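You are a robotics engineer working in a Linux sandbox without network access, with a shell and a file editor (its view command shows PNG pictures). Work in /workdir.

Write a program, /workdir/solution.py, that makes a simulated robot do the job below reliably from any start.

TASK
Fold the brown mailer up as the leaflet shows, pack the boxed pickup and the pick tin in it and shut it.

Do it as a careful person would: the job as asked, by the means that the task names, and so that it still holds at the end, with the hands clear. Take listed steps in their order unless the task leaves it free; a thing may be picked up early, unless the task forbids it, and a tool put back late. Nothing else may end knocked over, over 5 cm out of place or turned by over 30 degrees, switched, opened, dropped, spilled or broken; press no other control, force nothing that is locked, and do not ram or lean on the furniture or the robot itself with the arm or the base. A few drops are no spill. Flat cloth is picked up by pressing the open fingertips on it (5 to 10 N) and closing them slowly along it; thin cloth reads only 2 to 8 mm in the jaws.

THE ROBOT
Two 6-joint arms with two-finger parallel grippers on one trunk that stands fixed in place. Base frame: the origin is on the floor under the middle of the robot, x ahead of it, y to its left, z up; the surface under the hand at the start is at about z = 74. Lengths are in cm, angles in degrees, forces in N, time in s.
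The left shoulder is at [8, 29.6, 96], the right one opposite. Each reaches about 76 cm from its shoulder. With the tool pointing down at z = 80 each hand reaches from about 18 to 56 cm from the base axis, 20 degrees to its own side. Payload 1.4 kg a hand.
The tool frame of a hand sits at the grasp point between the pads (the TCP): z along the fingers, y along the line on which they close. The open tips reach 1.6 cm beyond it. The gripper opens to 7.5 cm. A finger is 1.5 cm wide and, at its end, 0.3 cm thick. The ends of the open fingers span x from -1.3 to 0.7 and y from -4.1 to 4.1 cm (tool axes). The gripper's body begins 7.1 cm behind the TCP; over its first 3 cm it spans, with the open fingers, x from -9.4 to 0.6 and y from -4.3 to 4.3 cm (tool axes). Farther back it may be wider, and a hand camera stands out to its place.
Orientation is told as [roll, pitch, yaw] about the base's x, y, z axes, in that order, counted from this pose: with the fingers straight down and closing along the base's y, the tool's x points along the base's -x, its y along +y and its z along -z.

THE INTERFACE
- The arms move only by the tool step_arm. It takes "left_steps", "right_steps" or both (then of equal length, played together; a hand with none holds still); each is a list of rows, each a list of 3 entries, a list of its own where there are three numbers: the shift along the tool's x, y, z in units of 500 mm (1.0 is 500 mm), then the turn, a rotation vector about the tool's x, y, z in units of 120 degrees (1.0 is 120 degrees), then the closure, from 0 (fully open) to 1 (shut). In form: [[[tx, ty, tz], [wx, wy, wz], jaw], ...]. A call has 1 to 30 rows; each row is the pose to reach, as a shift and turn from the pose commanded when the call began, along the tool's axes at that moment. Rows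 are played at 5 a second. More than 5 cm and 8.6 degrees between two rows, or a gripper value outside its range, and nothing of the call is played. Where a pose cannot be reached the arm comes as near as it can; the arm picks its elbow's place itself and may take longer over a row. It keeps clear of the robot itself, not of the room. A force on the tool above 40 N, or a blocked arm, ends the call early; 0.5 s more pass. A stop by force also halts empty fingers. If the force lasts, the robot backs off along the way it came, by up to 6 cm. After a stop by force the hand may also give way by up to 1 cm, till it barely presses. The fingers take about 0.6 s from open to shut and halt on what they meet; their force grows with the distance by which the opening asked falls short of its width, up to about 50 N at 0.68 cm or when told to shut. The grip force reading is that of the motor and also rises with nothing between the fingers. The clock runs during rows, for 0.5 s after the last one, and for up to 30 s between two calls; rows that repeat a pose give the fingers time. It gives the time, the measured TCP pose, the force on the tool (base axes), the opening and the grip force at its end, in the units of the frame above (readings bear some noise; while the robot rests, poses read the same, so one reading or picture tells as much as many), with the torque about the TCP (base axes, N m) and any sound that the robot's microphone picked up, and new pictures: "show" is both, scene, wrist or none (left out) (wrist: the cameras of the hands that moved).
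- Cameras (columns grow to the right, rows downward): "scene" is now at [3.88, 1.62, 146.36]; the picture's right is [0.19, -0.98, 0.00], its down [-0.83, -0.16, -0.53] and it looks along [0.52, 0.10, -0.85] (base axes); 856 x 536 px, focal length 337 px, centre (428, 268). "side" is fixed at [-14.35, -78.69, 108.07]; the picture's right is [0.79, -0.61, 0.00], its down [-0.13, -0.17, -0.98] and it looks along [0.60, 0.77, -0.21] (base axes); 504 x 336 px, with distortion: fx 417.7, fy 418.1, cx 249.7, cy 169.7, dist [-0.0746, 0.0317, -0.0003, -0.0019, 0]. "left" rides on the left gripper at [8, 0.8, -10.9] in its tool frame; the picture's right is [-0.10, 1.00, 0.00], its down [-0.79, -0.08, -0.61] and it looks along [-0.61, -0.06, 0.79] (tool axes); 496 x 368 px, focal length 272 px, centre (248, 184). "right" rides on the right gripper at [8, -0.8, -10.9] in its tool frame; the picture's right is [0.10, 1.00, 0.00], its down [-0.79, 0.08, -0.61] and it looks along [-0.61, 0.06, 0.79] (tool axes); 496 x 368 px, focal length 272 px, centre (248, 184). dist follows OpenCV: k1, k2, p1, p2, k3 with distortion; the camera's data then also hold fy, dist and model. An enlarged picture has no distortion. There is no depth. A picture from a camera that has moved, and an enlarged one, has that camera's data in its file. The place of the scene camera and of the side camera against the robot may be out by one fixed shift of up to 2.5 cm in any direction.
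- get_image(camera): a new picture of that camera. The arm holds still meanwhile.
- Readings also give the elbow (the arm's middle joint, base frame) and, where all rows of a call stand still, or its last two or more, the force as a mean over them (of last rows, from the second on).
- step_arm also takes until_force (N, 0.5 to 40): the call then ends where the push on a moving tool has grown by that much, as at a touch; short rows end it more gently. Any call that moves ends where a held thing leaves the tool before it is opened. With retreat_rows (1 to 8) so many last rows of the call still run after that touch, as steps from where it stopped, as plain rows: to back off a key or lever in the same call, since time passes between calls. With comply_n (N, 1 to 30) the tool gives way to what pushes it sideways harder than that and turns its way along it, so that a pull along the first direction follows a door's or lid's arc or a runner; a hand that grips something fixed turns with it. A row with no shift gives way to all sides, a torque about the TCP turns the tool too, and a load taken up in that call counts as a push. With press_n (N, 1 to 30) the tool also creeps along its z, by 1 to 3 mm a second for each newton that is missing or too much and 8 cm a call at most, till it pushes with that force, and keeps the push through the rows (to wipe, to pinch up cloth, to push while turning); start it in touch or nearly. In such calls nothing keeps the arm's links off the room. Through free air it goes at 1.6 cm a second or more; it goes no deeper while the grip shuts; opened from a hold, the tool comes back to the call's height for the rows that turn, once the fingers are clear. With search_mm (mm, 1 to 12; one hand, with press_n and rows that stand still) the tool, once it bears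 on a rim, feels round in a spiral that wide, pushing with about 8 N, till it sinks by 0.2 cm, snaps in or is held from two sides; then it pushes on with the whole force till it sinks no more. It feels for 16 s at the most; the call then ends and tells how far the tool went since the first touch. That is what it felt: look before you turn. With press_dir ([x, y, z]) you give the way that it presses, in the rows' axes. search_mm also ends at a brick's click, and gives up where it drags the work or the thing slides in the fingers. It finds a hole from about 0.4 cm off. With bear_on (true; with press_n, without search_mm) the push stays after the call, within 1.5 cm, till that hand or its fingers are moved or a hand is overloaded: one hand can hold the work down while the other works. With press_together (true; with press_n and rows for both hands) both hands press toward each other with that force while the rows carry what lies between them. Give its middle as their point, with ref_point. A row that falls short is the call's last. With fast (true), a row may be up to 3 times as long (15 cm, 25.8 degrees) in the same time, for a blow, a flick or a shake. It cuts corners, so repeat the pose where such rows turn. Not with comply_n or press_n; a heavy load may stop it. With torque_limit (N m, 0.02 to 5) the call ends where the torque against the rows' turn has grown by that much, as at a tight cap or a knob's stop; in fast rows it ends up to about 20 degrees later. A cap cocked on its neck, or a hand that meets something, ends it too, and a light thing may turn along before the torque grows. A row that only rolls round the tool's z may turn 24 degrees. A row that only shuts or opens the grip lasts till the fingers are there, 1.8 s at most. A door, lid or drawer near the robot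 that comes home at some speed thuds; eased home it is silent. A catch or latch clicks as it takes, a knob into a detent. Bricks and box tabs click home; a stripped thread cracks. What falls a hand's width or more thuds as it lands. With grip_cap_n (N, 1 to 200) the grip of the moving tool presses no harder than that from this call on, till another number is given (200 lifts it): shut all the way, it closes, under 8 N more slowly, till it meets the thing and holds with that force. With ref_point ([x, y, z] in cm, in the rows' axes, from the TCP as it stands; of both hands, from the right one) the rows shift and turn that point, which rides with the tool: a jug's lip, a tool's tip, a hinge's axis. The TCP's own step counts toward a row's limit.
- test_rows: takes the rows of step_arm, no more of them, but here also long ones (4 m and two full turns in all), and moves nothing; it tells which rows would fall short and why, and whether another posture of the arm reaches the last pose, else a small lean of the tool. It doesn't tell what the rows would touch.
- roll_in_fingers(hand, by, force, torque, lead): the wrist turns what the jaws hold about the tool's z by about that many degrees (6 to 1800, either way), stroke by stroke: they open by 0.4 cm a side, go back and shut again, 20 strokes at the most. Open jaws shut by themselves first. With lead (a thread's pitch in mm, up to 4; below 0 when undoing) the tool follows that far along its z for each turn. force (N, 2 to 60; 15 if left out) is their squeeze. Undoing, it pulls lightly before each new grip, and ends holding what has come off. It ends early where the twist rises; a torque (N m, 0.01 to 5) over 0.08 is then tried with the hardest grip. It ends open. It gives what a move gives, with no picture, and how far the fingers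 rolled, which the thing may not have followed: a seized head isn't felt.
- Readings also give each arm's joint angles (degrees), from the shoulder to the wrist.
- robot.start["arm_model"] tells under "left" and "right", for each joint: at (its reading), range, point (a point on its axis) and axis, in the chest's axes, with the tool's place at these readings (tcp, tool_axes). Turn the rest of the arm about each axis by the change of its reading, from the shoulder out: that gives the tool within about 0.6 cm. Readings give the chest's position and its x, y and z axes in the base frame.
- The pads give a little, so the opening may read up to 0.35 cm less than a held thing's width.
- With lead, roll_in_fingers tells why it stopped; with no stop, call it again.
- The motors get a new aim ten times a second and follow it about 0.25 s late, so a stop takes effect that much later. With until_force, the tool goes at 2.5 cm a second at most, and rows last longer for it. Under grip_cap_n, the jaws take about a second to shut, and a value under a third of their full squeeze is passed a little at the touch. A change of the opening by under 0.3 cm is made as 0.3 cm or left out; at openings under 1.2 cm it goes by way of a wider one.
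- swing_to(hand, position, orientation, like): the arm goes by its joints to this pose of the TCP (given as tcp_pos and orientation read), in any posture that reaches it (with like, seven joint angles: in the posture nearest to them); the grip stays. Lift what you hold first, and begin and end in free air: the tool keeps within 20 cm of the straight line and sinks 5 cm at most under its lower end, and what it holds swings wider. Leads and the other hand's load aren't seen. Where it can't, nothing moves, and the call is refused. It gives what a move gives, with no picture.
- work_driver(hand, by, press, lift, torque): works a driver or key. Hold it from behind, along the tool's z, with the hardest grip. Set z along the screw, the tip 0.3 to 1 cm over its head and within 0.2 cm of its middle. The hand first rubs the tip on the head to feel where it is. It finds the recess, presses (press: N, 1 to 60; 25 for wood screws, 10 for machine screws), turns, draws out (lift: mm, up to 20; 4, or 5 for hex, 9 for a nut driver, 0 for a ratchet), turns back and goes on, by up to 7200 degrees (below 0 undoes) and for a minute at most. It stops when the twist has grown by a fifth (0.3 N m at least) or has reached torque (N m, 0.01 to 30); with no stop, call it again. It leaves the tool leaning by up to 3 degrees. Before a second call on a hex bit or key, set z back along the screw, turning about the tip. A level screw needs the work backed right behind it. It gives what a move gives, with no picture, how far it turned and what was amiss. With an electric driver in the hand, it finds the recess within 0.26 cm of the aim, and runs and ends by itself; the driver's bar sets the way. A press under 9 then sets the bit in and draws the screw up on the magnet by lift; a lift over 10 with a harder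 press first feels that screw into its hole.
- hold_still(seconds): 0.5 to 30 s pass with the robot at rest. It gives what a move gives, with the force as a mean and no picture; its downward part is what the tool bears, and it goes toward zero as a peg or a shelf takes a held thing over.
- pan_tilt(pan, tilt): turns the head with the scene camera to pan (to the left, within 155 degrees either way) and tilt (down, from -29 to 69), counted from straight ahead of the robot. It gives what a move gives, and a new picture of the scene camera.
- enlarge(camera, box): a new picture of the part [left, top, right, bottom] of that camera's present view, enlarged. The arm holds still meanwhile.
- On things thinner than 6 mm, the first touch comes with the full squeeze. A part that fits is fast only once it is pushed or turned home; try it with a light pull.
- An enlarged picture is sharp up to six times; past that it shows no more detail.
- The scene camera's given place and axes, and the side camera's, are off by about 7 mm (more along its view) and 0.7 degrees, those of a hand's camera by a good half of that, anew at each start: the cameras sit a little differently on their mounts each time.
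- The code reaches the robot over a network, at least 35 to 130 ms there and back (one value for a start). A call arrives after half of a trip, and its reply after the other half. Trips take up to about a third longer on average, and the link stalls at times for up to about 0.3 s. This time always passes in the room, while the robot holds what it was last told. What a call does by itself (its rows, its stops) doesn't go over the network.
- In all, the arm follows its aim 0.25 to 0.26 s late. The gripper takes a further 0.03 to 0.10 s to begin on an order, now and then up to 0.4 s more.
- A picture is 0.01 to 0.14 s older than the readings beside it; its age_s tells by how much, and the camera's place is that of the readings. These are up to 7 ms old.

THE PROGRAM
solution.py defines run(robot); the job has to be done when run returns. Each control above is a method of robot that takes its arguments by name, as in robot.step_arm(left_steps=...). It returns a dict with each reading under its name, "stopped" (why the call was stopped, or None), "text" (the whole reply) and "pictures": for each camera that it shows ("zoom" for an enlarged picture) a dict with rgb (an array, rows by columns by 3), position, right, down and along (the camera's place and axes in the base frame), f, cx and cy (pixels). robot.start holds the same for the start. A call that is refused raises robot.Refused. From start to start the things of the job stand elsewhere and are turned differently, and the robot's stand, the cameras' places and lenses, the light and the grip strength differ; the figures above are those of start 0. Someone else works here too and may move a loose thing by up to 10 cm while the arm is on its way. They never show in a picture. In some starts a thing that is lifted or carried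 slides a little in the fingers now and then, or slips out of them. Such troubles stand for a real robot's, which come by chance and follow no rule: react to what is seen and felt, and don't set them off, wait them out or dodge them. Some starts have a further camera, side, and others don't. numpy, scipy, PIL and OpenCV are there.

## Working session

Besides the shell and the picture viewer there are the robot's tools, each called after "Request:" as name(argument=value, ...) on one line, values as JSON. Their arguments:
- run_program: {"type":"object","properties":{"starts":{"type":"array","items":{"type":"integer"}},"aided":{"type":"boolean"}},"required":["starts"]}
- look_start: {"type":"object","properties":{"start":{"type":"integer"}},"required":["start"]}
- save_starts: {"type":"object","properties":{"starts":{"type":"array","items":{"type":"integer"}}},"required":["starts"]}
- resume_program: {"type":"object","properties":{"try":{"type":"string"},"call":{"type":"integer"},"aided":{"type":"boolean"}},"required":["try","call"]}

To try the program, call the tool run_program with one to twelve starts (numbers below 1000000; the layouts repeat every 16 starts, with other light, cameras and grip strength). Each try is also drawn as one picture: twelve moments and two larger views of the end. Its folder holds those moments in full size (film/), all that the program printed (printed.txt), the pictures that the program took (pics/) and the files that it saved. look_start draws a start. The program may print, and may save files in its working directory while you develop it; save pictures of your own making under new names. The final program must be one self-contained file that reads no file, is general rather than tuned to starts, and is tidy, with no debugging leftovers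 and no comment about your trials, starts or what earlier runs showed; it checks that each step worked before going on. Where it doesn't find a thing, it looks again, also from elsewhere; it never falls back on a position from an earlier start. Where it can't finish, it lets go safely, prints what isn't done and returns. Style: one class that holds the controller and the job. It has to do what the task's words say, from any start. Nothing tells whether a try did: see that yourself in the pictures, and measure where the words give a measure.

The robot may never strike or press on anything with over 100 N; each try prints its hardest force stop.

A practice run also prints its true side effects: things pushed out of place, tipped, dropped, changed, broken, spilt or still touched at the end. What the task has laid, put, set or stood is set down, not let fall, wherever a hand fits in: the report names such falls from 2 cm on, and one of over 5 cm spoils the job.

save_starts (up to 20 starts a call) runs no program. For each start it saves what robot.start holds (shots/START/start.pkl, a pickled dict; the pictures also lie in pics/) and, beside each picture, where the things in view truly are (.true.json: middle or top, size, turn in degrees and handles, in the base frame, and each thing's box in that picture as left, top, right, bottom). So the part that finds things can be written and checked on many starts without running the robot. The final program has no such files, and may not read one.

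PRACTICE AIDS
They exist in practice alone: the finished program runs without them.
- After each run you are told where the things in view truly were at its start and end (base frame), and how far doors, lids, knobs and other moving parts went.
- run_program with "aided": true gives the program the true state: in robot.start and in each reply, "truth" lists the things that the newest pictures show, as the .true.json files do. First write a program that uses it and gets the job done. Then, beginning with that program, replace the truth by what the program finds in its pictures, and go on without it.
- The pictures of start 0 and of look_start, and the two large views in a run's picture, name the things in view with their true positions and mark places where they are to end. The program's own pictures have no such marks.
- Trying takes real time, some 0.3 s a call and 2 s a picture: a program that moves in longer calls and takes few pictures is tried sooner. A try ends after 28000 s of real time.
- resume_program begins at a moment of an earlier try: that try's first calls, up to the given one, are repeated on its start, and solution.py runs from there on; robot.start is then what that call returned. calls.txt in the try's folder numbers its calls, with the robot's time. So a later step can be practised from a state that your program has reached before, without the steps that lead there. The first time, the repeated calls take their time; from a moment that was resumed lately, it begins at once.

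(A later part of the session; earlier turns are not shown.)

View /tmp/a.png

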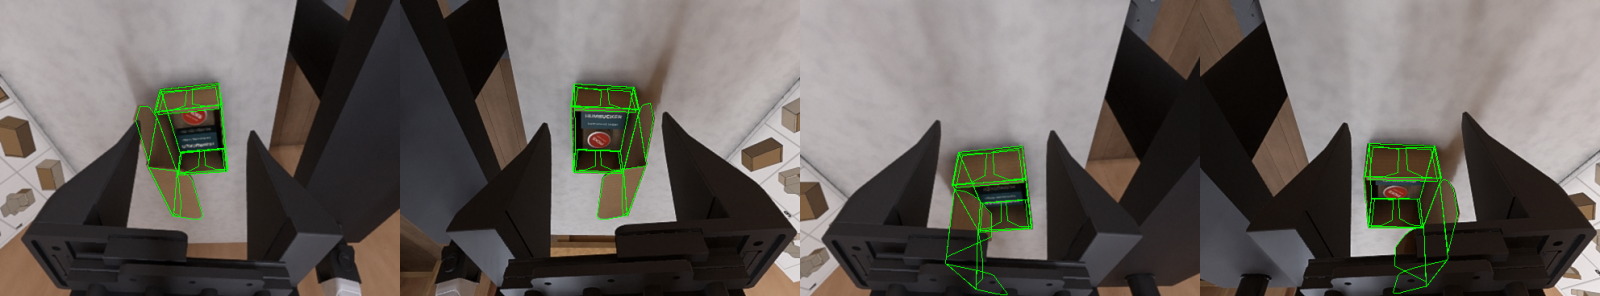

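```bash
cd /workdir && ls && wc -l src/* && cat src/00_head.py src/10_motion.py
```

```text
__pycache__
dev
old
pics
runs
shots
solution.py
src
start0
  397 src/00_head.py
  126 src/10_motion.py
  173 src/20_fit.py
  103 src/25_find.py
  132 src/27_look.py
  145 src/30_setup.py
  351 src/40_fold.py
  122 src/50_pack.py
  107 src/60_close.py
   79 src/70_job.py
    4 src/90_run.py
 1739 total
"""Fold the brown mailer, pack the boxed pickup and the pick tin in it, and shut it.

Lengths are in cm and angles in degrees. The mailer's frame has its origin on the table under the
middle of the floor panel, X to the right, Y toward the lid and Z up.
"""
import re
from collections import namedtuple
from contextlib import suppress

import cv2
import numpy as np
from scipy.optimize import least_squares
from scipy.spatial.transform import Rotation

RIGHT, LEFT = 1, -1
NAME = {RIGHT: 'right', LEFT: 'left'}
TABLE = 74.0
UP = np.array([0.0, 0.0, 1.0])
FINGERS_DOWN = np.diag([-1.0, 1.0, -1.0])
TIP = np.array([0.1, 0.0, 1.6])
PALM = np.array([0.7, 0.0, -6.0])  # the edge between the fingers
CAMERA = np.array([8.0, 0.0, -12.5])  # from the fingertips
WRIST = np.array([-4.3, 0.0, -19.0])
DECK_EDGE = 18.5  # the nearest that a hand's camera may come, for the robot's own body
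OPEN = 7.5
CELL = 0.5
MAP = np.stack(np.meshgrid(np.arange(0, 95, CELL), np.arange(-75, 75, CELL), TABLE, indexing='ij'), -1)[:, :, 0]
CARD = 0.3
CARRY = 2.6  # how high over the table an item is carried
FRONT_UP, EAR_IN = 55, 75  # angles from which on these count as folded
HINGE = np.array([0.0, 5.64, 7.05])  # the lid's, when the walls stand

# Stages of rolling a side: the angles of its three creases, where the fingertip bears on the inner wall,
# the hand's lean and its opening. While the fingertip draws away from the creases, the top one bends.
ROLL = ((6, 5, 20, 4.8, 52, 0), (15, 10, 27, 4.6, 55, 0), (30, 12, 30, 4.5, 60, 2), (45, 14, 30, 4.5, 62, 5),
        (60, 15, 30, 4.5, 62, 7.5), (75, 16, 30, 4.5, 58, 7.5), (89, 20, 30, 4.6, 50, 7.5), (90, 35, 32, 4.8, 42, 7.5),
        (90, 50, 33, 5, 35, 7.5), (90, 65, 34, 5.1, 30, 7.5), (90, 80, 38, 5.1, 22, 7), (90, 88, 46, 5, 8, 5.3),
        (90, 92, 58, 4.8, -5, 4))

# Where the hands look at the flat blank from: the fingertips' place (ahead, aside, up) and grip()'s angles.
SIGHTS = (((2, 17, 12), 90, 0, 0), ((2, 15, 11), 90, 20, 45), ((-2, 15, 11), 130, 35, 0), ((-5, 14, 12), 175, 30, 0),
          ((6, 16, 9), 90, 15, 10), ((0, 14, 13), 90, 50, 10), ((-2, 15, 12), 170, 25, -40))
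PANS = (0, 30, -30)  # where the head looks for the mailer
WIDE = (40, 40, 25, 15, 8, 4, 3, 3)  # how many pixels away a fit seeks edges, round by round

# Each hand's item: its name, its size (a round one has no length), the rim of it that pictures lose, the height
# of the fingertips on it, how much nearer than its middle they take it, and where they put it in the mailer.
Item = namedtuple('Item', 'name length width height rim grip_height nearer berth')
ITEM = {RIGHT: Item('pick tin', 0, 5.4, 1.7, 0.13, 0.55, 0, (3.2, -0.1)),
        LEFT: Item('boxed pickup', 9, 5, 2.7, 0.2, 1.2, 0.5, (-3.2, -0.2))}

# What a step needs of the mailer's place: how far ahead that may be (least, best, most) and, in the mailer's
# frame and for the right hand, points that the table has to bear, points that nothing tall may stand on,
# and how far out the hands come as low as the items.
Site = namedtuple('Site', 'ahead borne clear low')
AHEAD, FLOOR = (38.5, 39.5, 41), [(9, -5), (-9, -5)]
FOR_LID = Site((28.5, 32.5, 38.5), [(5, -9.5), (18.5, 0), (-22.5, 0)],
               [(-14, 22), (-7, 31), (0, 31), (7, 31), *[(x, 28) for x in range(10, 36, 5)]],
               [(32, 20), (26, 27), (-34, 1)])
FOR_BACK = Site(AHEAD, [(-22.5, 0), (15, 0)], [(x, 17) for x in range(10, 36, 5)], [(-34, -1), (-34, 3)])
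FOR_EARS = Site(AHEAD, FLOOR, [(x, min(x, 20)) for x in range(15, 36, 5)], [(26, 20), (21, -12)])
FOR_SIDE = Site(AHEAD, [*FLOOR, (25.5, 0)], [(x, 9) for x in range(-35, 36, 5)], [(33, -2), (33, 5)])
FOR_BOX = Site(AHEAD, FLOOR, [(x, 14) for x in range(-35, 36, 5)], [(0, -15)])

# A waypoint of the fingertips: speed is in cm a row, force is what the hand is to push with there, by that part.
Way = namedtuple('Way', 'point axes gap speed force part', defaults=(0.0, 3.0, (0, 0, 0), TIP))


def vec(*values):
    return np.array(values, float)


def unit(v):
    return v / (np.linalg.norm(v, axis=-1, keepdims=True) + 1e-12)


def turn(v):
    return cv2.Rodrigues(np.radians(np.asarray(v, float)))[0]


def turn_of(matrix):
    return np.degrees(Rotation.from_matrix(matrix).as_rotvec())


def sin(a):
    return np.sin(np.radians(a))


def cos(a):
    return np.cos(np.radians(a))


def atan2(y, x):
    return np.degrees(np.arctan2(y, x))


def wrap(a):
    return (a + 180) % 360 - 180


def shifted(way, shift, **changes):
    return way._replace(point=way.point + shift, **changes)


def offset(place, other):
    """How far one place (x, y, yaw) lies from another."""
    return np.r_[(place - other)[:2], wrap(place[2] - other[2])]


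def tool(fin=90, back=0, side=0):
    """Fingers down with their broad part toward the heading fin; the wrist then leans away from
    that heading by back, and to the right of it by side."""
    return turn([0, 0, fin]) @ turn([side, 0, 0]) @ turn([0, -back, 0]) @ FINGERS_DOWN


def backward(axes):
    """The lean that tool() calls back."""
    return atan2(-axes[2, 0], -axes[2, 2])


def grip(hand, fin=90, back=0, side=0):
    """tool() as told for the right hand, mirrored for the left one."""
    return tool(fin, back, side) if hand == RIGHT else tool(180 - fin, back, -side)


SQUARE = turn([0, 0, -90])  # the mailer's axes when its lid points away from the robot

# The arm: base turn, upper arm, forearm and wrist link (from the vertical), wrist swing and roll.
UPPER_ARM, FOREARM, WRIST_LINK = 26.4, 25.23, 7.38
WRIST_TO_TCP = vec(4.34, 0, 16.67)
STIFFNESS = vec(250, 300, 220, 15, 14, 9)  # N m a radian
JOINT_STEPS = np.eye(6) + np.pad(np.triu(np.ones((3, 3)), 1), (1, 2))  # how each motor changes those angles


def shoulder(hand):
    return vec(6, -30 * hand, 96)


def joints_of(hand, position, axes):
    """The joint angles for a TCP pose, and how many degrees they keep from the nearest limit."""
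    wrist = position - axes @ WRIST_TO_TCP - shoulder(hand)
    heading = atan2(wrist[1], wrist[0])
    local = turn([0, 0, -heading]) @ axes
    link = atan2(local[0, 2], local[2, 2]) % 360
    swing = -np.degrees(np.arcsin(np.clip(local[1, 2], -1, 1)))
    roll = atan2(local[1, 0], local[1, 1])
    out = np.hypot(wrist[0], wrist[1]) - 2 - WRIST_LINK * sin(link)
    up = wrist[2] - WRIST_LINK * cos(link)
    bend = (out ** 2 + up ** 2 - UPPER_ARM ** 2 - FOREARM ** 2) / (2 * UPPER_ARM * FOREARM)
    elbow = np.degrees(np.arccos(np.clip(bend, -1, 1)))
    upper = atan2(out, up) - atan2(FOREARM * sin(elbow), UPPER_ARM + FOREARM * cos(elbow))
    slack = min(elbow - 12 - 100 * max(bend - 1, 0), 161 - elbow, 88 - abs(link - upper - elbow - 13.75),
                88 - abs(swing), 118 - abs(roll), upper + 88)
    return vec(heading, upper, upper + elbow, link, swing, roll), slack


def pose_of(hand, q):
    out = 2 + UPPER_ARM * sin(q[1]) + FOREARM * sin(q[2]) + WRIST_LINK * sin(q[3])
    up = UPPER_ARM * cos(q[1]) + FOREARM * cos(q[2]) + WRIST_LINK * cos(q[3])
    axes = turn([0, 0, q[0]]) @ turn([0, q[3], 0]) @ turn([q[4], 0, 0]) @ turn([0, 0, q[5]])
    return shoulder(hand) + vec(out * cos(q[0]), out * sin(q[0]), up) + axes @ WRIST_TO_TCP, axes


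def turned_by(hand, position, axes, change):
    """A TCP pose after the motors have turned by change."""
    q, _ = joints_of(hand, position, axes)
    before, after = pose_of(hand, q), pose_of(hand, q + change @ JOINT_STEPS)
    return position + after[0] - before[0], after[1] @ before[1].T @ axes


def pushing(hand, position, axes, force, part):
    """The command that makes the soft joints push with force when the hand is held at this pose."""
    if not np.any(force):
        return position, axes
    nudged = [turned_by(hand, position, axes, step) for step in np.degrees(1e-4) * np.eye(6)]
    torques = np.array([p - position + (a - axes) @ part for p, a in nudged]) / 1e-4 @ force / 100
    return turned_by(hand, position, axes, np.degrees(torques / STIFFNESS))


def within_reach(hand, position, axes):
    """A pose, leaned about the fingertips if a joint would come to its limit."""
    tip = position + axes @ TIP

    def slack(option):
        return joints_of(hand, tip - option @ TIP, option)[1]

    for _ in range(22):
        if slack(axes) > 2.5:
            break
        axes = max((turn(step) @ axes for step in np.vstack([np.eye(3), -np.eye(3)])), key=slack)
    return tip - axes @ TIP, axes


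def room(hand, points, axes):
    """The least margin, in degrees of a joint, that an arm keeps with its fingertips at these points."""
    behind = min(-5, (axes @ CAMERA)[0], (axes @ WRIST)[0] - 2)
    return min(min(joints_of(hand, point - axes @ TIP, axes)[1], 5 * (point[0] + behind - DECK_EDGE))
               for point in points)


def easiest(hand, points, options):
    """The first of these tool axes that leaves the arm room at all points, or else the roomiest."""
    return max(options, key=lambda axes: min(room(hand, points, axes), 15))


def clearance(axes, gap):
    """How far the lowest corner of the fingertips lies below their middle."""
    return 0.6 * abs(axes[2, 0]) + (gap / 2 + 0.3) * abs(axes[2, 1])


def blank_panels():
    """The flat blank: for each panel its parent, a point of its crease, the way that it extends
    from there, and its convex outline, which begins and ends on the crease."""
    def both_halves(points):
        return points + [(-x, y) for x, y in reversed(points)]

    panels = {
        'floor': (None, (0, 0), (0, 1), both_halves([(9.33, -5.64), (9.33, 5.64)])),
        'front': ('floor', (0, -5.64), (0, -1), both_halves([(9, -5.64), (9, -12.45)])),
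        'back': ('floor', (0, 5.64), (0, 1), both_halves([(9, 5.64), (9, 12.54)])),
        'lid': ('back', (0, 12.54), (0, 1), both_halves([(8.2, 12.54), (8.2, 23.53)])),
        'tuck': ('lid', (0, 23.53), (0, 1), both_halves(
            [(7.7, 23.53), (7.7, 27.65), (7.5, 28.5), (7.1, 29.1), (6.5, 29.5), (5.7, 29.65)]))}
    ear = [(9, 5.8), (14.05, 5.8), (14.05, 10.7), (11.6, 12.03), (9, 12.24)]
    wing = [(8.2, 12.7), (10.2, 13.3), (11.4, 14.1), (12.2, 14.9), (14.05, 17.3), (14.05, 20.6), (8.2, 22.8)]
    for s in (RIGHT, LEFT):
        for name, parent, outline in (
                ('front ear', 'front', [(x, -y) for x, y in ear]),
                ('back ear', 'back', ear),
                ('wing', 'lid', wing),
                ('outer', 'floor', [(9.33, -5.72), (16.23, -5.72), (16.23, 5.72), (9.33, 5.72)]),
                ('top', ('outer', s), [(16.23, -5.28), (16.92, -5.28), (16.92, 5.28), (16.23, 5.28)]),
                ('inner', ('top', s), [(16.92, -5.28), (23.58, -5.02), (23.58, 5.02), (16.92, 5.28)])):
            panels[name, s] = (parent, (s * outline[0][0], 0), (s, 0), [(s * x, y) for x, y in outline])
    return panels


def outline_samples(panels, step=0.45):
    """Points along the panels' edges: the panel, the point and the edge's outward normal."""
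    owners, points, normals = [], [], []
    for index, (*_, outline) in enumerate(panels.values()):
        corners = np.array(outline, float)
        for a, b in zip(corners, np.roll(corners, -1, 0)):
            normal = unit(vec(b[1] - a[1], a[0] - b[0]))
            normal *= np.sign(normal @ (a - corners.mean(0)))
            count = max(1, int(np.linalg.norm(b - a) / step))
            for share in (np.arange(count) + 0.5) / count:
                x, y = a + (b - a) * share
                on_notch = y < -12.4 and abs(x) < 1.3
                on_tab = abs(x) > 23.5 and 1.8 < abs(y) < 4.1
                if not (on_notch or on_tab):
                    owners.append(index)
                    points.append((x, y, 0))
                    normals.append((*normal, 0))
    return np.array(owners), np.array(points), np.array(normals)


PANELS = blank_panels()
MIDDLE = vec(0, 4.6, 0)  # of the smallest circle round the flat blank
INDEX = {name: i for i, name in enumerate(PANELS)}
EARS = [(ear, side) for ear in ('front ear', 'back ear') for side in NAME]
PARENT = [INDEX.get(panel[0]) for panel in PANELS.values()]
CREASE = np.array([(*panel[1], 0) for panel in PANELS.values()], float)
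CREASE_AXIS = np.cross([(*panel[2], 0) for panel in PANELS.values()], UP)
OUTLINE = [np.array([(x, y, 0) for x, y in panel[3]], float) for panel in PANELS.values()]
EDGE_OWNER, EDGE_POINT, EDGE_NORMAL = outline_samples(PANELS)
CARRIED_BY = np.eye(len(PANELS), dtype=bool)
for _child, _parent in enumerate(PARENT[1:], 1):
    CARRIED_BY[_child] |= CARRIED_BY[_parent]


def shape_of(blank):
    """Each panel's rotation and shift from flat coordinates, for blank = (x, y, yaw, creases...)."""
    turns, shifts = [turn([0, 0, blank[2]])], [vec(blank[0], blank[1], TABLE + CARD / 2)]
    for i, parent in enumerate(PARENT[1:], 1):
        turns.append(turns[parent] @ turn(CREASE_AXIS[i] * blank[2 + i]))
        shifts.append(shifts[parent] + (turns[parent] - turns[i]) @ CREASE[i])
    return np.array(turns), np.array(shifts)


def panel_hits(shape, eye, points):
    """For rays from eye through points: the nearest panel met, and where (1 is at the point)."""
    nearest, panel = np.full(len(points), np.inf), np.full(len(points), -1)
    for i, (axes, shift) in enumerate(zip(*shape)):
        start, rays = (eye - shift) @ axes, (points - eye) @ axes
        reach = -start[2] / np.where(np.abs(rays[:, 2]) < 1e-9, 1e-9, rays[:, 2])
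        hit = start[:2] + reach[:, None] * rays[:, :2]
        corners = OUTLINE[i][:, :2]
        along = np.roll(corners, -1, 0) - corners
        cross = along[:, 0] * (hit[:, 1:] - corners[:, 1]) - along[:, 1] * (hit[:, :1] - corners[:, 0])
        better = ((cross > 0).all(1) | (cross < 0).all(1)) & (reach > 0) & (reach < nearest)
        nearest[better], panel[better] = reach[better], i
    return panel, nearest


def project(view, points):
    local = (np.asarray(points, float) - view['eye']) @ view['axes']
    return view['centre'] + view['f'] * local[..., :2] / np.maximum(local[..., 2:], 0.1)


def unproject(view, pixels, height):
    """Where the rays through pixels meet the level that lies height over the table."""
    flat = (np.asarray(pixels, float) - view['centre']) / view['f']
    rays = np.concatenate([flat, np.ones_like(flat[..., :1])], -1) @ view['axes'].T
    return view['eye'] + rays * (TABLE + height - view['eye'][2]) / np.minimum(rays[..., 2:], -1e-3)


def cells_of(points):
    """Base coordinates as pixels of the map."""
    return (np.asarray(points)[..., 1::-1] - MAP[0, 0, 1::-1]) / CELL + 0.5


def value_at(field, points):
    """A map's values at points; off the map, a low one."""
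    return np.nan_to_num(sample(field, cells_of(np.atleast_2d(points))[None])[0], nan=-9)


def laid_out(points, hand, place):
    """Points that are told as for a Site, in base coordinates."""
    return place[:2] + np.multiply(points, (hand, 1)) @ SQUARE[:2, :2].T


def filled(outlines, size=MAP.shape[:2]):
    """A mask of the convex hulls of these groups of pixels."""
    mask = np.zeros(size, np.uint8)
    for pixels in outlines:
        eighths = np.round(8 * np.clip(pixels - 0.5, -4e3, 4e3)).astype(np.int32)
        cv2.fillConvexPoly(mask, cv2.convexHull(eighths), 1, shift=3)
    return mask > 0


def distance_to(mask):
    """How far each cell of the map lies from a mask; inside it, below zero."""
    outside, inside = (cv2.distanceTransform(m.astype(np.uint8), cv2.DIST_L2, 5) for m in (~mask, mask))
    return np.clip((outside - inside) * CELL, -99, 99)


def patches(mask):
    """The pixels of each connected part of a mask, the largest first."""
    count, labels, stats, _ = cv2.connectedComponentsWithStats(mask.astype(np.uint8))
    return [np.argwhere(labels == i)[:, ::-1] + 0.5 for i in 1 + np.argsort(-stats[1:count, cv2.CC_STAT_AREA])[:20]]


def sample(image, pixels):
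    pixels = np.clip(pixels - 0.5, -9, 9999).astype(np.float32)
    return cv2.remap(image, pixels[..., 0], pixels[..., 1], cv2.INTER_LINEAR,
                     borderMode=cv2.BORDER_CONSTANT, borderValue=(np.nan,) * 4)


# The estimate: each arm's errors (joint zeros, their slopes, its stand, its camera's mount), the
# scene camera's error, and the blank's place and crease angles.
ARM_SPREAD = np.r_[0.7, 1.5, 1.5, 4, 2.5, 3.5, [0.4] * 6, 0.9, 0.9, 0.9, 0.6, 0.8, 0.5, [0.5] * 3, [0.45] * 3]
ARM = {RIGHT: slice(0, 24), LEFT: slice(24, 48)}
SCENE = slice(48, 54)
BLANK = slice(54, 56 + len(PANELS))
PLACE = np.arange(54, 57)
WORK_MIDDLE = vec(36, 0, 80)


def true_pose(hand, position, axes, errors):
    """Where a hand truly is when it reads this pose: its joints' zeros are off and its wrist sags."""
    q, _ = joints_of(hand, position, axes)
    middle = vec(45 * hand, 45, 140, 170, 0, 0)
    change = errors[:6] + errors[6:12] * np.radians(q - middle)
    change[3] += 0.5 * sin(q[3])
    change[4] += 0.3 * sin(q[4]) * cos(q[3])
    position, axes = turned_by(hand, position, axes, change)
    stand = turn(errors[15:18])
    return WORK_MIDDLE + stand @ (position - WORK_MIDDLE) + errors[12:15], stand @ axes


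class Upset(Exception):
    """A step has gone wrong; a fresh look and another try may mend it."""


class Unfinished(Exception):
    """The job can't be finished; it carries what isn't done."""


class MailerJob:
    """The controller and the job."""

    def __init__(self, robot):
        self.robot = robot
        self.reading = dict(robot.start)
        self.command = {hand: self.read_pose(hand) for hand in NAME}
        self.gap = {hand: self.reading[NAME[hand] + '_width'] for hand in NAME}
        spread = np.r_[ARM_SPREAD, ARM_SPREAD, [1.5] * 3, [0.7] * 3, 5, 5, 10, [0.2] * (len(PANELS) - 1)]
        self.state, self.doubt = np.zeros(len(spread)), np.diag(spread ** 2)
        self.scene = robot.start['pictures']['scene']
        self.support = self.clearing = None  # maps: how far inside the table's edge, how far from the leaflet
        self.lead = RIGHT  # the hand that raises the walls
        self.carrying = {}  # for a hand with an item, the waypoint where it took that
        self.unsure = set()  # creases that have to be measured anew
        self.locked = set()  # sides whose tabs have clicked
        self.clicks = 0
        self.front_creased = False

    # ------------------------------------------------------------------ moving

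    def call(self, control, **arguments):
        try:
            reply = getattr(self.robot, control)(**arguments)
        except self.robot.Refused as refusal:
            raise Upset(f'{control} was refused: {refusal}') from refusal
        self.reading.update(reply)
        self.clicks += ' '.join(re.findall('heard:.*', reply['text'])).count('click')
        return reply

    def read_pose(self, hand):
        angles = self.reading[NAME[hand] + '_orientation']
        axes = Rotation.from_euler('xyz', angles, degrees=True).as_matrix() @ FINGERS_DOWN
        return vec(*self.reading[NAME[hand] + '_tcp_pos']), axes

    def width(self, hand):
        return self.reading[NAME[hand] + '_width']

    def force(self, hand):
        return np.linalg.norm(self.reading[NAME[hand] + '_wrist_force'])

    def frame(self):
        x, y, yaw = self.state[BLANK][:3]
        return vec(x, y, TABLE), turn([0, 0, yaw])

    def here(self, hand):
        """The waypoint at which a hand truly is."""
        position, axes = true_pose(hand, *self.read_pose(hand), self.state[ARM[hand]])
        return Way(position + axes @ TIP, axes, self.gap[hand])

    def tip(self, hand):
        """The point between a hand's fingertips and the tool's axes, in the mailer's frame."""
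        here, (origin, frame) = self.here(hand), self.frame()
        return (here.point - origin) @ frame, frame.T @ here.axes

    def at(self, point, axes, gap=0.0, speed=3.0, force=(0, 0, 0)):
        """A waypoint that is told in the mailer's frame."""
        origin, frame = self.frame()
        return Way(origin + frame @ point, frame @ axes, gap, speed, frame @ force)

    def aim(self, hand, point, axes):
        """The pose to command so that the fingertips truly come to point."""
        wanted = point - axes @ TIP
        position, turned = wanted, axes
        for _ in range(4):
            got, got_axes = true_pose(hand, position, turned, self.state[ARM[hand]])
            position, turned = position + wanted - got, axes @ got_axes.T @ turned
        return position, turned

    @staticmethod
    def rows_between(start, end, speed):
        """Evenly spaced rows of (position, axes, gap) that take the fingertips along a straight line."""
        tips = [position + axes @ TIP for position, axes, _ in (start, end)]
        twist = turn_of(start[1].T @ end[1])
        count = int(max(np.linalg.norm(tips[1] - tips[0]) / speed, np.linalg.norm(twist) / min(8, 3 + 2 * speed))) + 1
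        rows = []
        for share in np.arange(1, count + 1) / count:
            axes = start[1] @ turn(twist * share)
            tip, gap = tips[0] + (tips[1] - tips[0]) * share, start[2] + (end[2] - start[2]) * share
            rows.append((tip - axes @ TIP, axes, gap))
        return rows

    def rows_to(self, hand, waypoints):
        rows = [(*self.command[hand], self.gap[hand])]
        for point, axes, gap, speed, force, part in waypoints:
            end = within_reach(hand, *pushing(hand, *self.aim(hand, point, axes), force, part))
            for *pose, opening in self.rows_between(rows[-1], (*end, gap), speed):
                rows += self.rows_between(rows[-1], (*within_reach(hand, *pose), opening), speed)
        return rows[1:]

    def play(self, rows, **options):
        """One call of step_arm. Returns the rows that are left, why it stopped and the hands that fell short."""
        count = min(30, max(map(len, rows.values())))
        parts = {hand: (path + path[-1:] * count)[:count] for hand, path in rows.items()}
        steps = {NAME[hand] + '_steps': [
            [((position - self.command[hand][0]) @ self.command[hand][1] / 50).tolist(),
             (turn_of(self.command[hand][1].T @ axes) / 120).tolist(), float(np.clip(1 - gap / OPEN, 0, 1))]
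            for position, axes, gap in part] for hand, part in parts.items()}
        reply = self.call('step_arm', **steps, **options)
        stop = reply['stopped'] or ''
        short = {hand: int(row) for hand in parts
                 for row in re.findall(NAME[hand] + r' hand .*?\(row (\d+).*?short by', reply['text'])}
        count = min([count, *short.values(), *map(int, re.findall(r'row (\d+)', stop)[:1])])
        for hand, part in parts.items():
            self.command[hand], self.gap[hand] = part[count - 1][:2], part[count - 1][2]
        return {hand: path[count:] for hand, path in rows.items() if path[count:]}, stop, short

    def move(self, paths, **options):
        """Take each hand through its waypoints, both hands at once. Card that slips from between the
        fingers, or a few rows that fall short, are no reason to give up."""
        rows = {hand: self.rows_to(hand, waypoints) for hand, waypoints in paths.items()}
        mishaps = 0
        while rows:
            rows, stop, short = self.play(rows, **options)
            for hand in NAME if stop else short:
                ahead = [(*self.command[hand], self.gap[hand])] * bool(stop) + rows.get(hand, [])
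                self.command[hand] = self.read_pose(hand)
                if ahead:
                    rows[hand] = self.rows_between((*self.command[hand], self.gap[hand]), ahead[0], 2.5) + ahead[1:]
            mishaps += bool(stop or short)
            if mishaps > 6 or stop and (self.carrying or 'held thing' not in stop):
                raise Upset(stop or 'a pose is out of reach')

    def go(self, hand, *waypoints, **options):
        self.move({hand: waypoints}, **options)

    def shut(self, hand, way, force):
        """Close the jaws at a waypoint until they rest, which takes a while on card that gives."""
        for _ in range(6):
            before = self.width(hand)
            self.go(hand, *[way._replace(gap=0)] * 3, grip_cap_n=force)
            if before - self.width(hand) < 0.15 or self.width(hand) < CARD + 0.1:
                break

    def wait(self, seconds):
        self.call('hold_still', seconds=seconds)

    def settle(self, hand):
        """Wait until a hand has stopped swinging on its soft wrist."""
        for _ in range(8):
            before = self.read_pose(hand)[0]
            self.wait(0.5)
            if np.linalg.norm(self.read_pose(hand)[0] - before) < 0.04:
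                break
```

```bash
cd /workdir && cat src/30_setup.py src/60_close.py
```

```text
    # ------------------------------------------------------------------ getting ready

    def move_away(self, goals):
        """Raise the hands, then take them to these waypoints."""
        paths = {}
        for hand, goal in goals.items():
            here = self.here(hand)
            paths[hand] = [shifted(here, UP * max(0, TABLE + 13 - here.point[2]), speed=4.5), goal]
        try:
            self.move(paths, grip_cap_n=200)
        except Upset:
            self.move({hand: [goal] for hand, goal in goals.items()})
        for hand in goals:
            (position, axes), (wanted, wanted_axes) = self.read_pose(hand), self.command[hand]
            if np.linalg.norm(position - wanted) > 0.7 or np.linalg.norm(turn_of(axes @ wanted_axes.T)) > 2.5:
                self.command[hand] = position, axes

    def stand_back(self):
        """Take the hands out of the scene camera's view of the table."""
        self.move_away({hand: Way(vec(32, -46 * hand, TABLE + 28), SQUARE @ grip(hand, 70, 30, 0), OPEN, 4.5)
                        for hand in NAME})

    def park(self):
        """Take the hands to the mailer's sides, where their cameras see it; the tuck flap shows only from high up."""
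        origin, (aside, height) = self.frame()[0], (22, 26) if 'tuck' in self.unsure else (27, 15)
        self.move_away({hand: Way(vec(np.clip(origin[0] - 3, 30, 40), origin[1] - aside * hand, TABLE + height),
                                  SQUARE @ grip(hand, 168, 10, 0), OPEN, 4.5) for hand in NAME})

    def survey(self):
        """Find the flat blank."""
        for pan in PANS:
            score = self.seek_mailer(pan)
            self.loosen(PLACE, (5, 5, 10))
            if score > 0.35 and self.fit(self.scene_view(self.corners()), WIDE):
                return
        raise Unfinished('the mailer was not found')

    def calibrate(self):
        """Look at the flat blank from many poses, to learn how the hands are off."""
        middle = vec(*np.clip(self.state[BLANK][:2], (34, -7), (40, 7)), TABLE)
        for (ahead, aside, height), *angles in SIGHTS:
            with suppress(Upset):
                self.move({hand: [Way(middle + (ahead, -aside * hand, height), SQUARE @ grip(hand, *angles), OPEN, 4.5)]
                           for hand in NAME})
            for hand in NAME:
                view = self.wrist_view(hand)
                self.fit_fingertips(view)
                self.fit(view, WIDE)

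    def drawback(self, site, hand, place):
        """How badly a place of the mailer suits a step of this hand."""
        def lack(field, need, points):
            return max(0, need - value_at(field, laid_out(points, hand, place)).min())

        awkward = abs(place[0] - site.ahead[1]) + 0.2 * abs(place[1]) + 3 * max(0, -4 - hand * place[1])
        return 10 * (lack(self.support, 1.6, site.borne) + lack(self.clearing, 0, site.clear)) + awkward

    def place_for(self, site, hand):
        places = [vec(x, y, -90) for x in np.arange(site.ahead[0], site.ahead[2] + 0.1, 0.5) for y in range(-12, 13, 2)]
        return min(places, key=lambda place: self.drawback(site, hand, place))

    def choose_lead(self):
        """The hand that has the better room to raise the back wall."""
        return min(NAME, key=lambda hand: sum(self.drawback(site, hand, self.place_for(site, hand))
                                              for site in (FOR_LID, FOR_BACK)))

    def bring_to(self, goal):
        """Slide the mailer until it lies at goal = (x, y, yaw), if it isn't about there.
        Under a lowered lid there is nothing to take it by."""
        def arrived():
            return (np.abs(offset(goal, self.state[PLACE])) < (1.4, 2.2, 4.5)).all()

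        if self.angle('front') <= FRONT_UP:
            self.achieve('slide the blank into reach', arrived, self.slide_blank, goal, tries=10)
        elif self.angle('tuck') < 30 or self.angle('lid') < 12:
            self.achieve('slide the mailer into reach', arrived, self.slide_box, goal, tries=5)

    def slide_box(self, goal):
        """Take the standing front wall between the fingers and slide the mailer by it."""
        start = self.state[PLACE]
        hand = LEFT if start[1] > 2 else RIGHT
        self.take_front_wall(hand)
        for share in np.linspace(0.25, 1, 4):
            self.state[PLACE] = start + share * offset(goal, start)
            self.go(hand, self.by_front_wall(hand, 4.8, 0, 1))
        self.leave_front_wall(hand)

    def stroke(self, goal):
        """Where one stroke toward goal leaves the blank, and the fingertips' tracks and axes for it.
        The farther apart they press, the better the blank turns; but the table has to bear them."""
        origin, frame = self.frame()
        yaw = self.state[BLANK][2]
        wanted = wrap(goal[2] - yaw)
        sense = 1 if wanted > 0 else -1
        askew = (sense * (yaw + 90) + 62) % 90 - 62
        twist = sense * min(abs(wanted), 52 - askew)
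        middles = origin + frame @ MIDDLE, vec(*goal[:2], TABLE) + turn([0, 0, goal[2]]) @ MIDDLE
        across = np.round(frame.T @ turn([0, 0, sense * askew]) @ (0, 1, 0))
        shares = np.linspace(0, 1, int(max(np.linalg.norm(middles[1] - middles[0]), abs(twist) / 4) / 2) + 3)
        course = [(middles[0] + (middles[1] - middles[0]) * share, turn([0, 0, yaw + twist * share]))
                  for share in shares]
        for spread in (15, 13, 11, 8):
            tracks = {hand: [self.on_card(hand, middle - turned @ (hand * spread * across + abs(across[0]) * MIDDLE))
                             for middle, turned in course] for hand in NAME}
            if all(room(hand, [way.point], way.axes) > 8 and value_at(self.support, way.point) > 1
                   for hand, track in tracks.items() for way in track):
                break
        return np.r_[(middles[1] - turn([0, 0, yaw + twist]) @ MIDDLE)[:2], wrap(yaw + twist)], tracks

    @staticmethod
    def on_card(hand, spot):
        """A waypoint with the shut fingers pressed on flat card, leaning clear of the other hand."""
        axes = SQUARE @ grip(hand, 180, 39, np.interp(spot[0], (26, 32, 54), (18, 0, -25)))
        return Way(spot + UP * (CARD + clearance(axes, 0) - 0.25), axes, 0, 1.3, -7 * UP)

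    def slide_blank(self, goal):
        """One stroke toward goal = (x, y, yaw), with a fingertip of each hand pressed evenly on the card."""
        def drag(ways):
            for hand in NAME:
                excess = self.reading[NAME[hand] + '_wrist_force'][2] - 12
                lifts[hand] = np.clip(lifts[hand] + np.clip(excess / 50, -0.1, 0.4), -0.3, 0.8)
            self.move({hand: [shifted(way, lifts[hand] * UP)] for hand, way in ways.items()})

        stop, tracks = self.stroke(goal)
        lifts = dict.fromkeys(NAME, 0.0)
        landing = (10, 4.5, 0), (1.5, 3, 0), (0, 0.7, 0), (0, 0.7, 7)
        self.move({hand: [shifted(track[0], UP * height, speed=speed, force=-force * UP)
                          for height, speed, force in landing] for hand, track in tracks.items()})
        self.glance()
        for i in range(1, len(tracks[RIGHT])):
            ways = {hand: track[i]._replace(force=track[i].force + 4 * unit(track[i].point - track[i - 1].point))
                    for hand, track in tracks.items()}
            self.state[PLACE] += offset(stop, self.state[PLACE]) / (len(tracks[RIGHT]) - i)
            drag(ways)
        for _ in range(3):
            self.fit(self.follow_mailer())
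            miss = offset(stop, self.state[PLACE])
            if (np.abs(miss) < (0.6, 0.6, 1.5)).all() or abs(miss[2]) > 15 or abs(wrap(stop[2] - goal[2])) > 1:
                break
            for hand, way in ways.items():
                more = vec(*miss[:2], 0) + np.cross(UP * np.radians(miss[2]), way.point - self.frame()[0])
                ways[hand] = shifted(way, np.clip(0.8 * more, -2, 2), speed=1)
            drag(ways)
        self.move({hand: self.lift_off(hand, 10) for hand in NAME})

    # ------------------------------------------------------------------ shutting

    def on_lid(self, point, axes, gap, speed, force):
        """A waypoint by the open lid, which leans as the back wall does; it is told as if both stood upright."""
        tipped = turn([self.angle('back') - 90, 0, 0])
        return self.at(HINGE + tipped @ (point - HINGE), tipped @ axes, gap, speed, tipped @ force)

    def by_lid_side(self, hand, aside, gap, speed=2.0, force=(0, 0, 0)):
        """A waypoint with the fingers on both faces of the upright lid and its flat wing."""
        return self.on_lid(vec(hand * aside, 5.64, 10.3), grip(hand, 180, 65, 0), gap, speed, force)

    def behind_tuck(self, hand, angle, push=0.0, speed=1.0):
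        """A waypoint on the tuck flap's outer face. At first the lid gives way, which brings the crease nearer;
        later the push draws the fingertips toward the flap's edge."""
        radius = np.interp(angle, (50, 110), (5.5, 4.2))
        along, onward = vec(0, -sin(angle), cos(angle)), vec(0, -cos(angle), -sin(angle))
        axes = grip(hand, 180, 52, np.interp(angle, (70, 170), (-3, -32)))
        point = vec(-2.5 * hand, 5.64, 18.04) + radius * along - 0.5 * onward
        return self.on_lid(point, axes, 0, speed, push * onward)

    def behind_wing(self, hand, angle, radius=4.6, push=0.0, speed=1.0):
        along, onward = vec(hand * cos(angle), -sin(angle), 0), vec(-hand * sin(angle), -cos(angle), 0)
        axes = grip(hand, 90, np.interp(angle, (20, 75, 150), (11, 28, 50)), 62)
        point = vec(8.2 * hand, 5.64, 12.1) + radius * along - 0.6 * onward
        return self.on_lid(point, axes, 0, speed, push * onward)

    def by_front_wall(self, hand, height, gap, speed=2.0, ahead=0.0, force=0.0):
        lean = turn([90 - self.angle('front'), 0, 0])
        point = lean @ (3.5 * hand, ahead, height) - (0, 5.64, 0)
        return self.at(point, lean @ grip(hand, 180, 30, 0), gap, speed, -force * UP)

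    def take_front_wall(self, hand):
        self.go(hand, self.by_front_wall(hand, 12, 3.5, 4.5, -3), self.by_front_wall(hand, 8.3, 3.5))
        self.glance()
        self.go(hand, self.by_front_wall(hand, 4.8, 3.5))
        self.go(hand, *[self.by_front_wall(hand, 4.8, 0)] * 2, grip_cap_n=25)

    def leave_front_wall(self, hand):
        self.go(hand, *[self.by_front_wall(hand, 4.8, 3)] * 3, self.by_front_wall(hand, 8.3, 3),
                self.by_front_wall(hand, 12, 3, 3, -3))

    def over_corner(self, hand, lid, along, gap, lean, force=1.5, speed=1.0):
        """A waypoint with the far fingertip on the lid, along from its hinge, and the near one before the tuck."""
        outward = vec(0, cos(lid), sin(lid))
        far = HINGE + (hand, 0, 0) + along * vec(0, -sin(lid), cos(lid)) + 0.3 * outward
        between = far - gap / 2 * vec(0, cos(lean), -sin(lean))
        return self.at(between, grip(hand, 180, 35, lean), gap, speed, -force * UP)

    def squeezing(self, hand, lid, tuck=118, radius=4.1):
        """over_corner() with the near fingertip folding the tuck, so that the two pushes balance."""
        lean = np.interp(lid, (0, 35, 62), (0, 3, -22))
        slope = 90 - lid - lean
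        along, gap = 11 - radius * sin(tuck - slope) / sin(slope), radius * sin(tuck) / sin(slope) + 0.4
        return self.over_corner(hand, lid, along, gap, lean, 5)

    def fold_tuck(self, hand):
        """Fold the tuck flap, but not so far that it loses its spring: that is what keeps the lid shut."""
        self.unsure.add('tuck')
        self.go(-hand, self.by_lid_side(-hand, 18, 4, 4.5))
        self.glance()
        self.go(-hand, self.by_lid_side(-hand, 7.1, 4))
        self.go(-hand, *[self.by_lid_side(-hand, 7.1, 0)] * 2, grip_cap_n=40)
        behind = self.behind_tuck(hand, -18, speed=2)
        self.go(hand, shifted(behind, (-3, -11 * hand, 3), speed=4.5),
                shifted(behind, 3 * UP), behind)
        for angle in np.linspace(10, 125, 9):
            push = np.interp(angle, (10, 50, 100), (4, 5, 4))
            self.move({hand: [self.behind_tuck(hand, angle, push=push)],
                       -hand: [self.by_lid_side(-hand, 7.1, 0, force=vec(0, 0.7 * push * cos(angle), 0))]})
        self.wait(8)
        back = [self.behind_tuck(hand, angle) for angle in (110, 90, 70, 55)]
        self.move({hand: back + [shifted(back[-1], (0, -10 * hand, 3), speed=3)],
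                   -hand: [self.by_lid_side(-hand, 7.1, 0)]})
        self.go(-hand, *[self.by_lid_side(-hand, 7.1, 3)] * 3, self.by_lid_side(-hand, 18, 3))
        self.expect({'tuck': 76})

    def fold_wing(self, hand):
        self.unsure.add(('wing', hand))
        self.take_front_wall(-hand)
        self.go(-hand, self.by_front_wall(-hand, 4.8, 0, force=6))
        outside = self.behind_wing(hand, -22, 8, speed=3)
        self.go(hand, shifted(outside, (0, -3 * hand, 3), speed=4.5), outside, self.behind_wing(hand, -22),
                *[self.behind_wing(hand, angle, push=1 + angle / 60) for angle in range(5, 171, 15)])
        self.wait(10)
        back = [self.behind_wing(hand, angle) for angle in (150, 130, 110, 90, 70)]
        self.go(hand, *back, shifted(back[-1], (0, -8 * hand, 3), speed=3))
        self.leave_front_wall(-hand)
        self.expect({('wing', hand): 95})

    def shut_lid(self, hand):
        """Lower the lid with the tuck flap squeezed in, so that it enters behind the front wall; then press it home."""
        self.unsure.add('tuck')
        first = min(self.angle('lid'), 54) - 6
        entry = [self.over_corner(hand, first, along, gap, min(0, -first / 2), force)
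                 for along, gap, force in ((12, 5.4, 2), (11, 5.4, 3), (10, 5, 4))]
        above = shifted(entry[0], 2.5 * UP, speed=3, force=(0, 0, 0))
        self.go(hand, shifted(above, (-2, -14 * hand, 0), speed=4.5), above, grip_cap_n=20)
        self.glance()
        self.go(hand, *entry,
                *[self.squeezing(hand, lid) for lid in (2, 8, 16, 24, 35, 42, 48, 54, 58, 62) if lid >= first],
                *[self.over_corner(hand, lid, 6.2, gap, lean, force) for lid, gap, lean, force in
                  ((64, 5.5, -4, 4), (66, OPEN, 0, 4), (78, OPEN, 0, 4), (88, OPEN, 0, 5), (90, OPEN, 0, 10))])
        self.wait(10)
        self.go(hand, self.over_corner(hand, 80, 6.2, OPEN, 0, 0))
        self.go(hand, *self.lift_off(hand, 20))
        self.expect({'lid': 90, 'tuck': 90})
```

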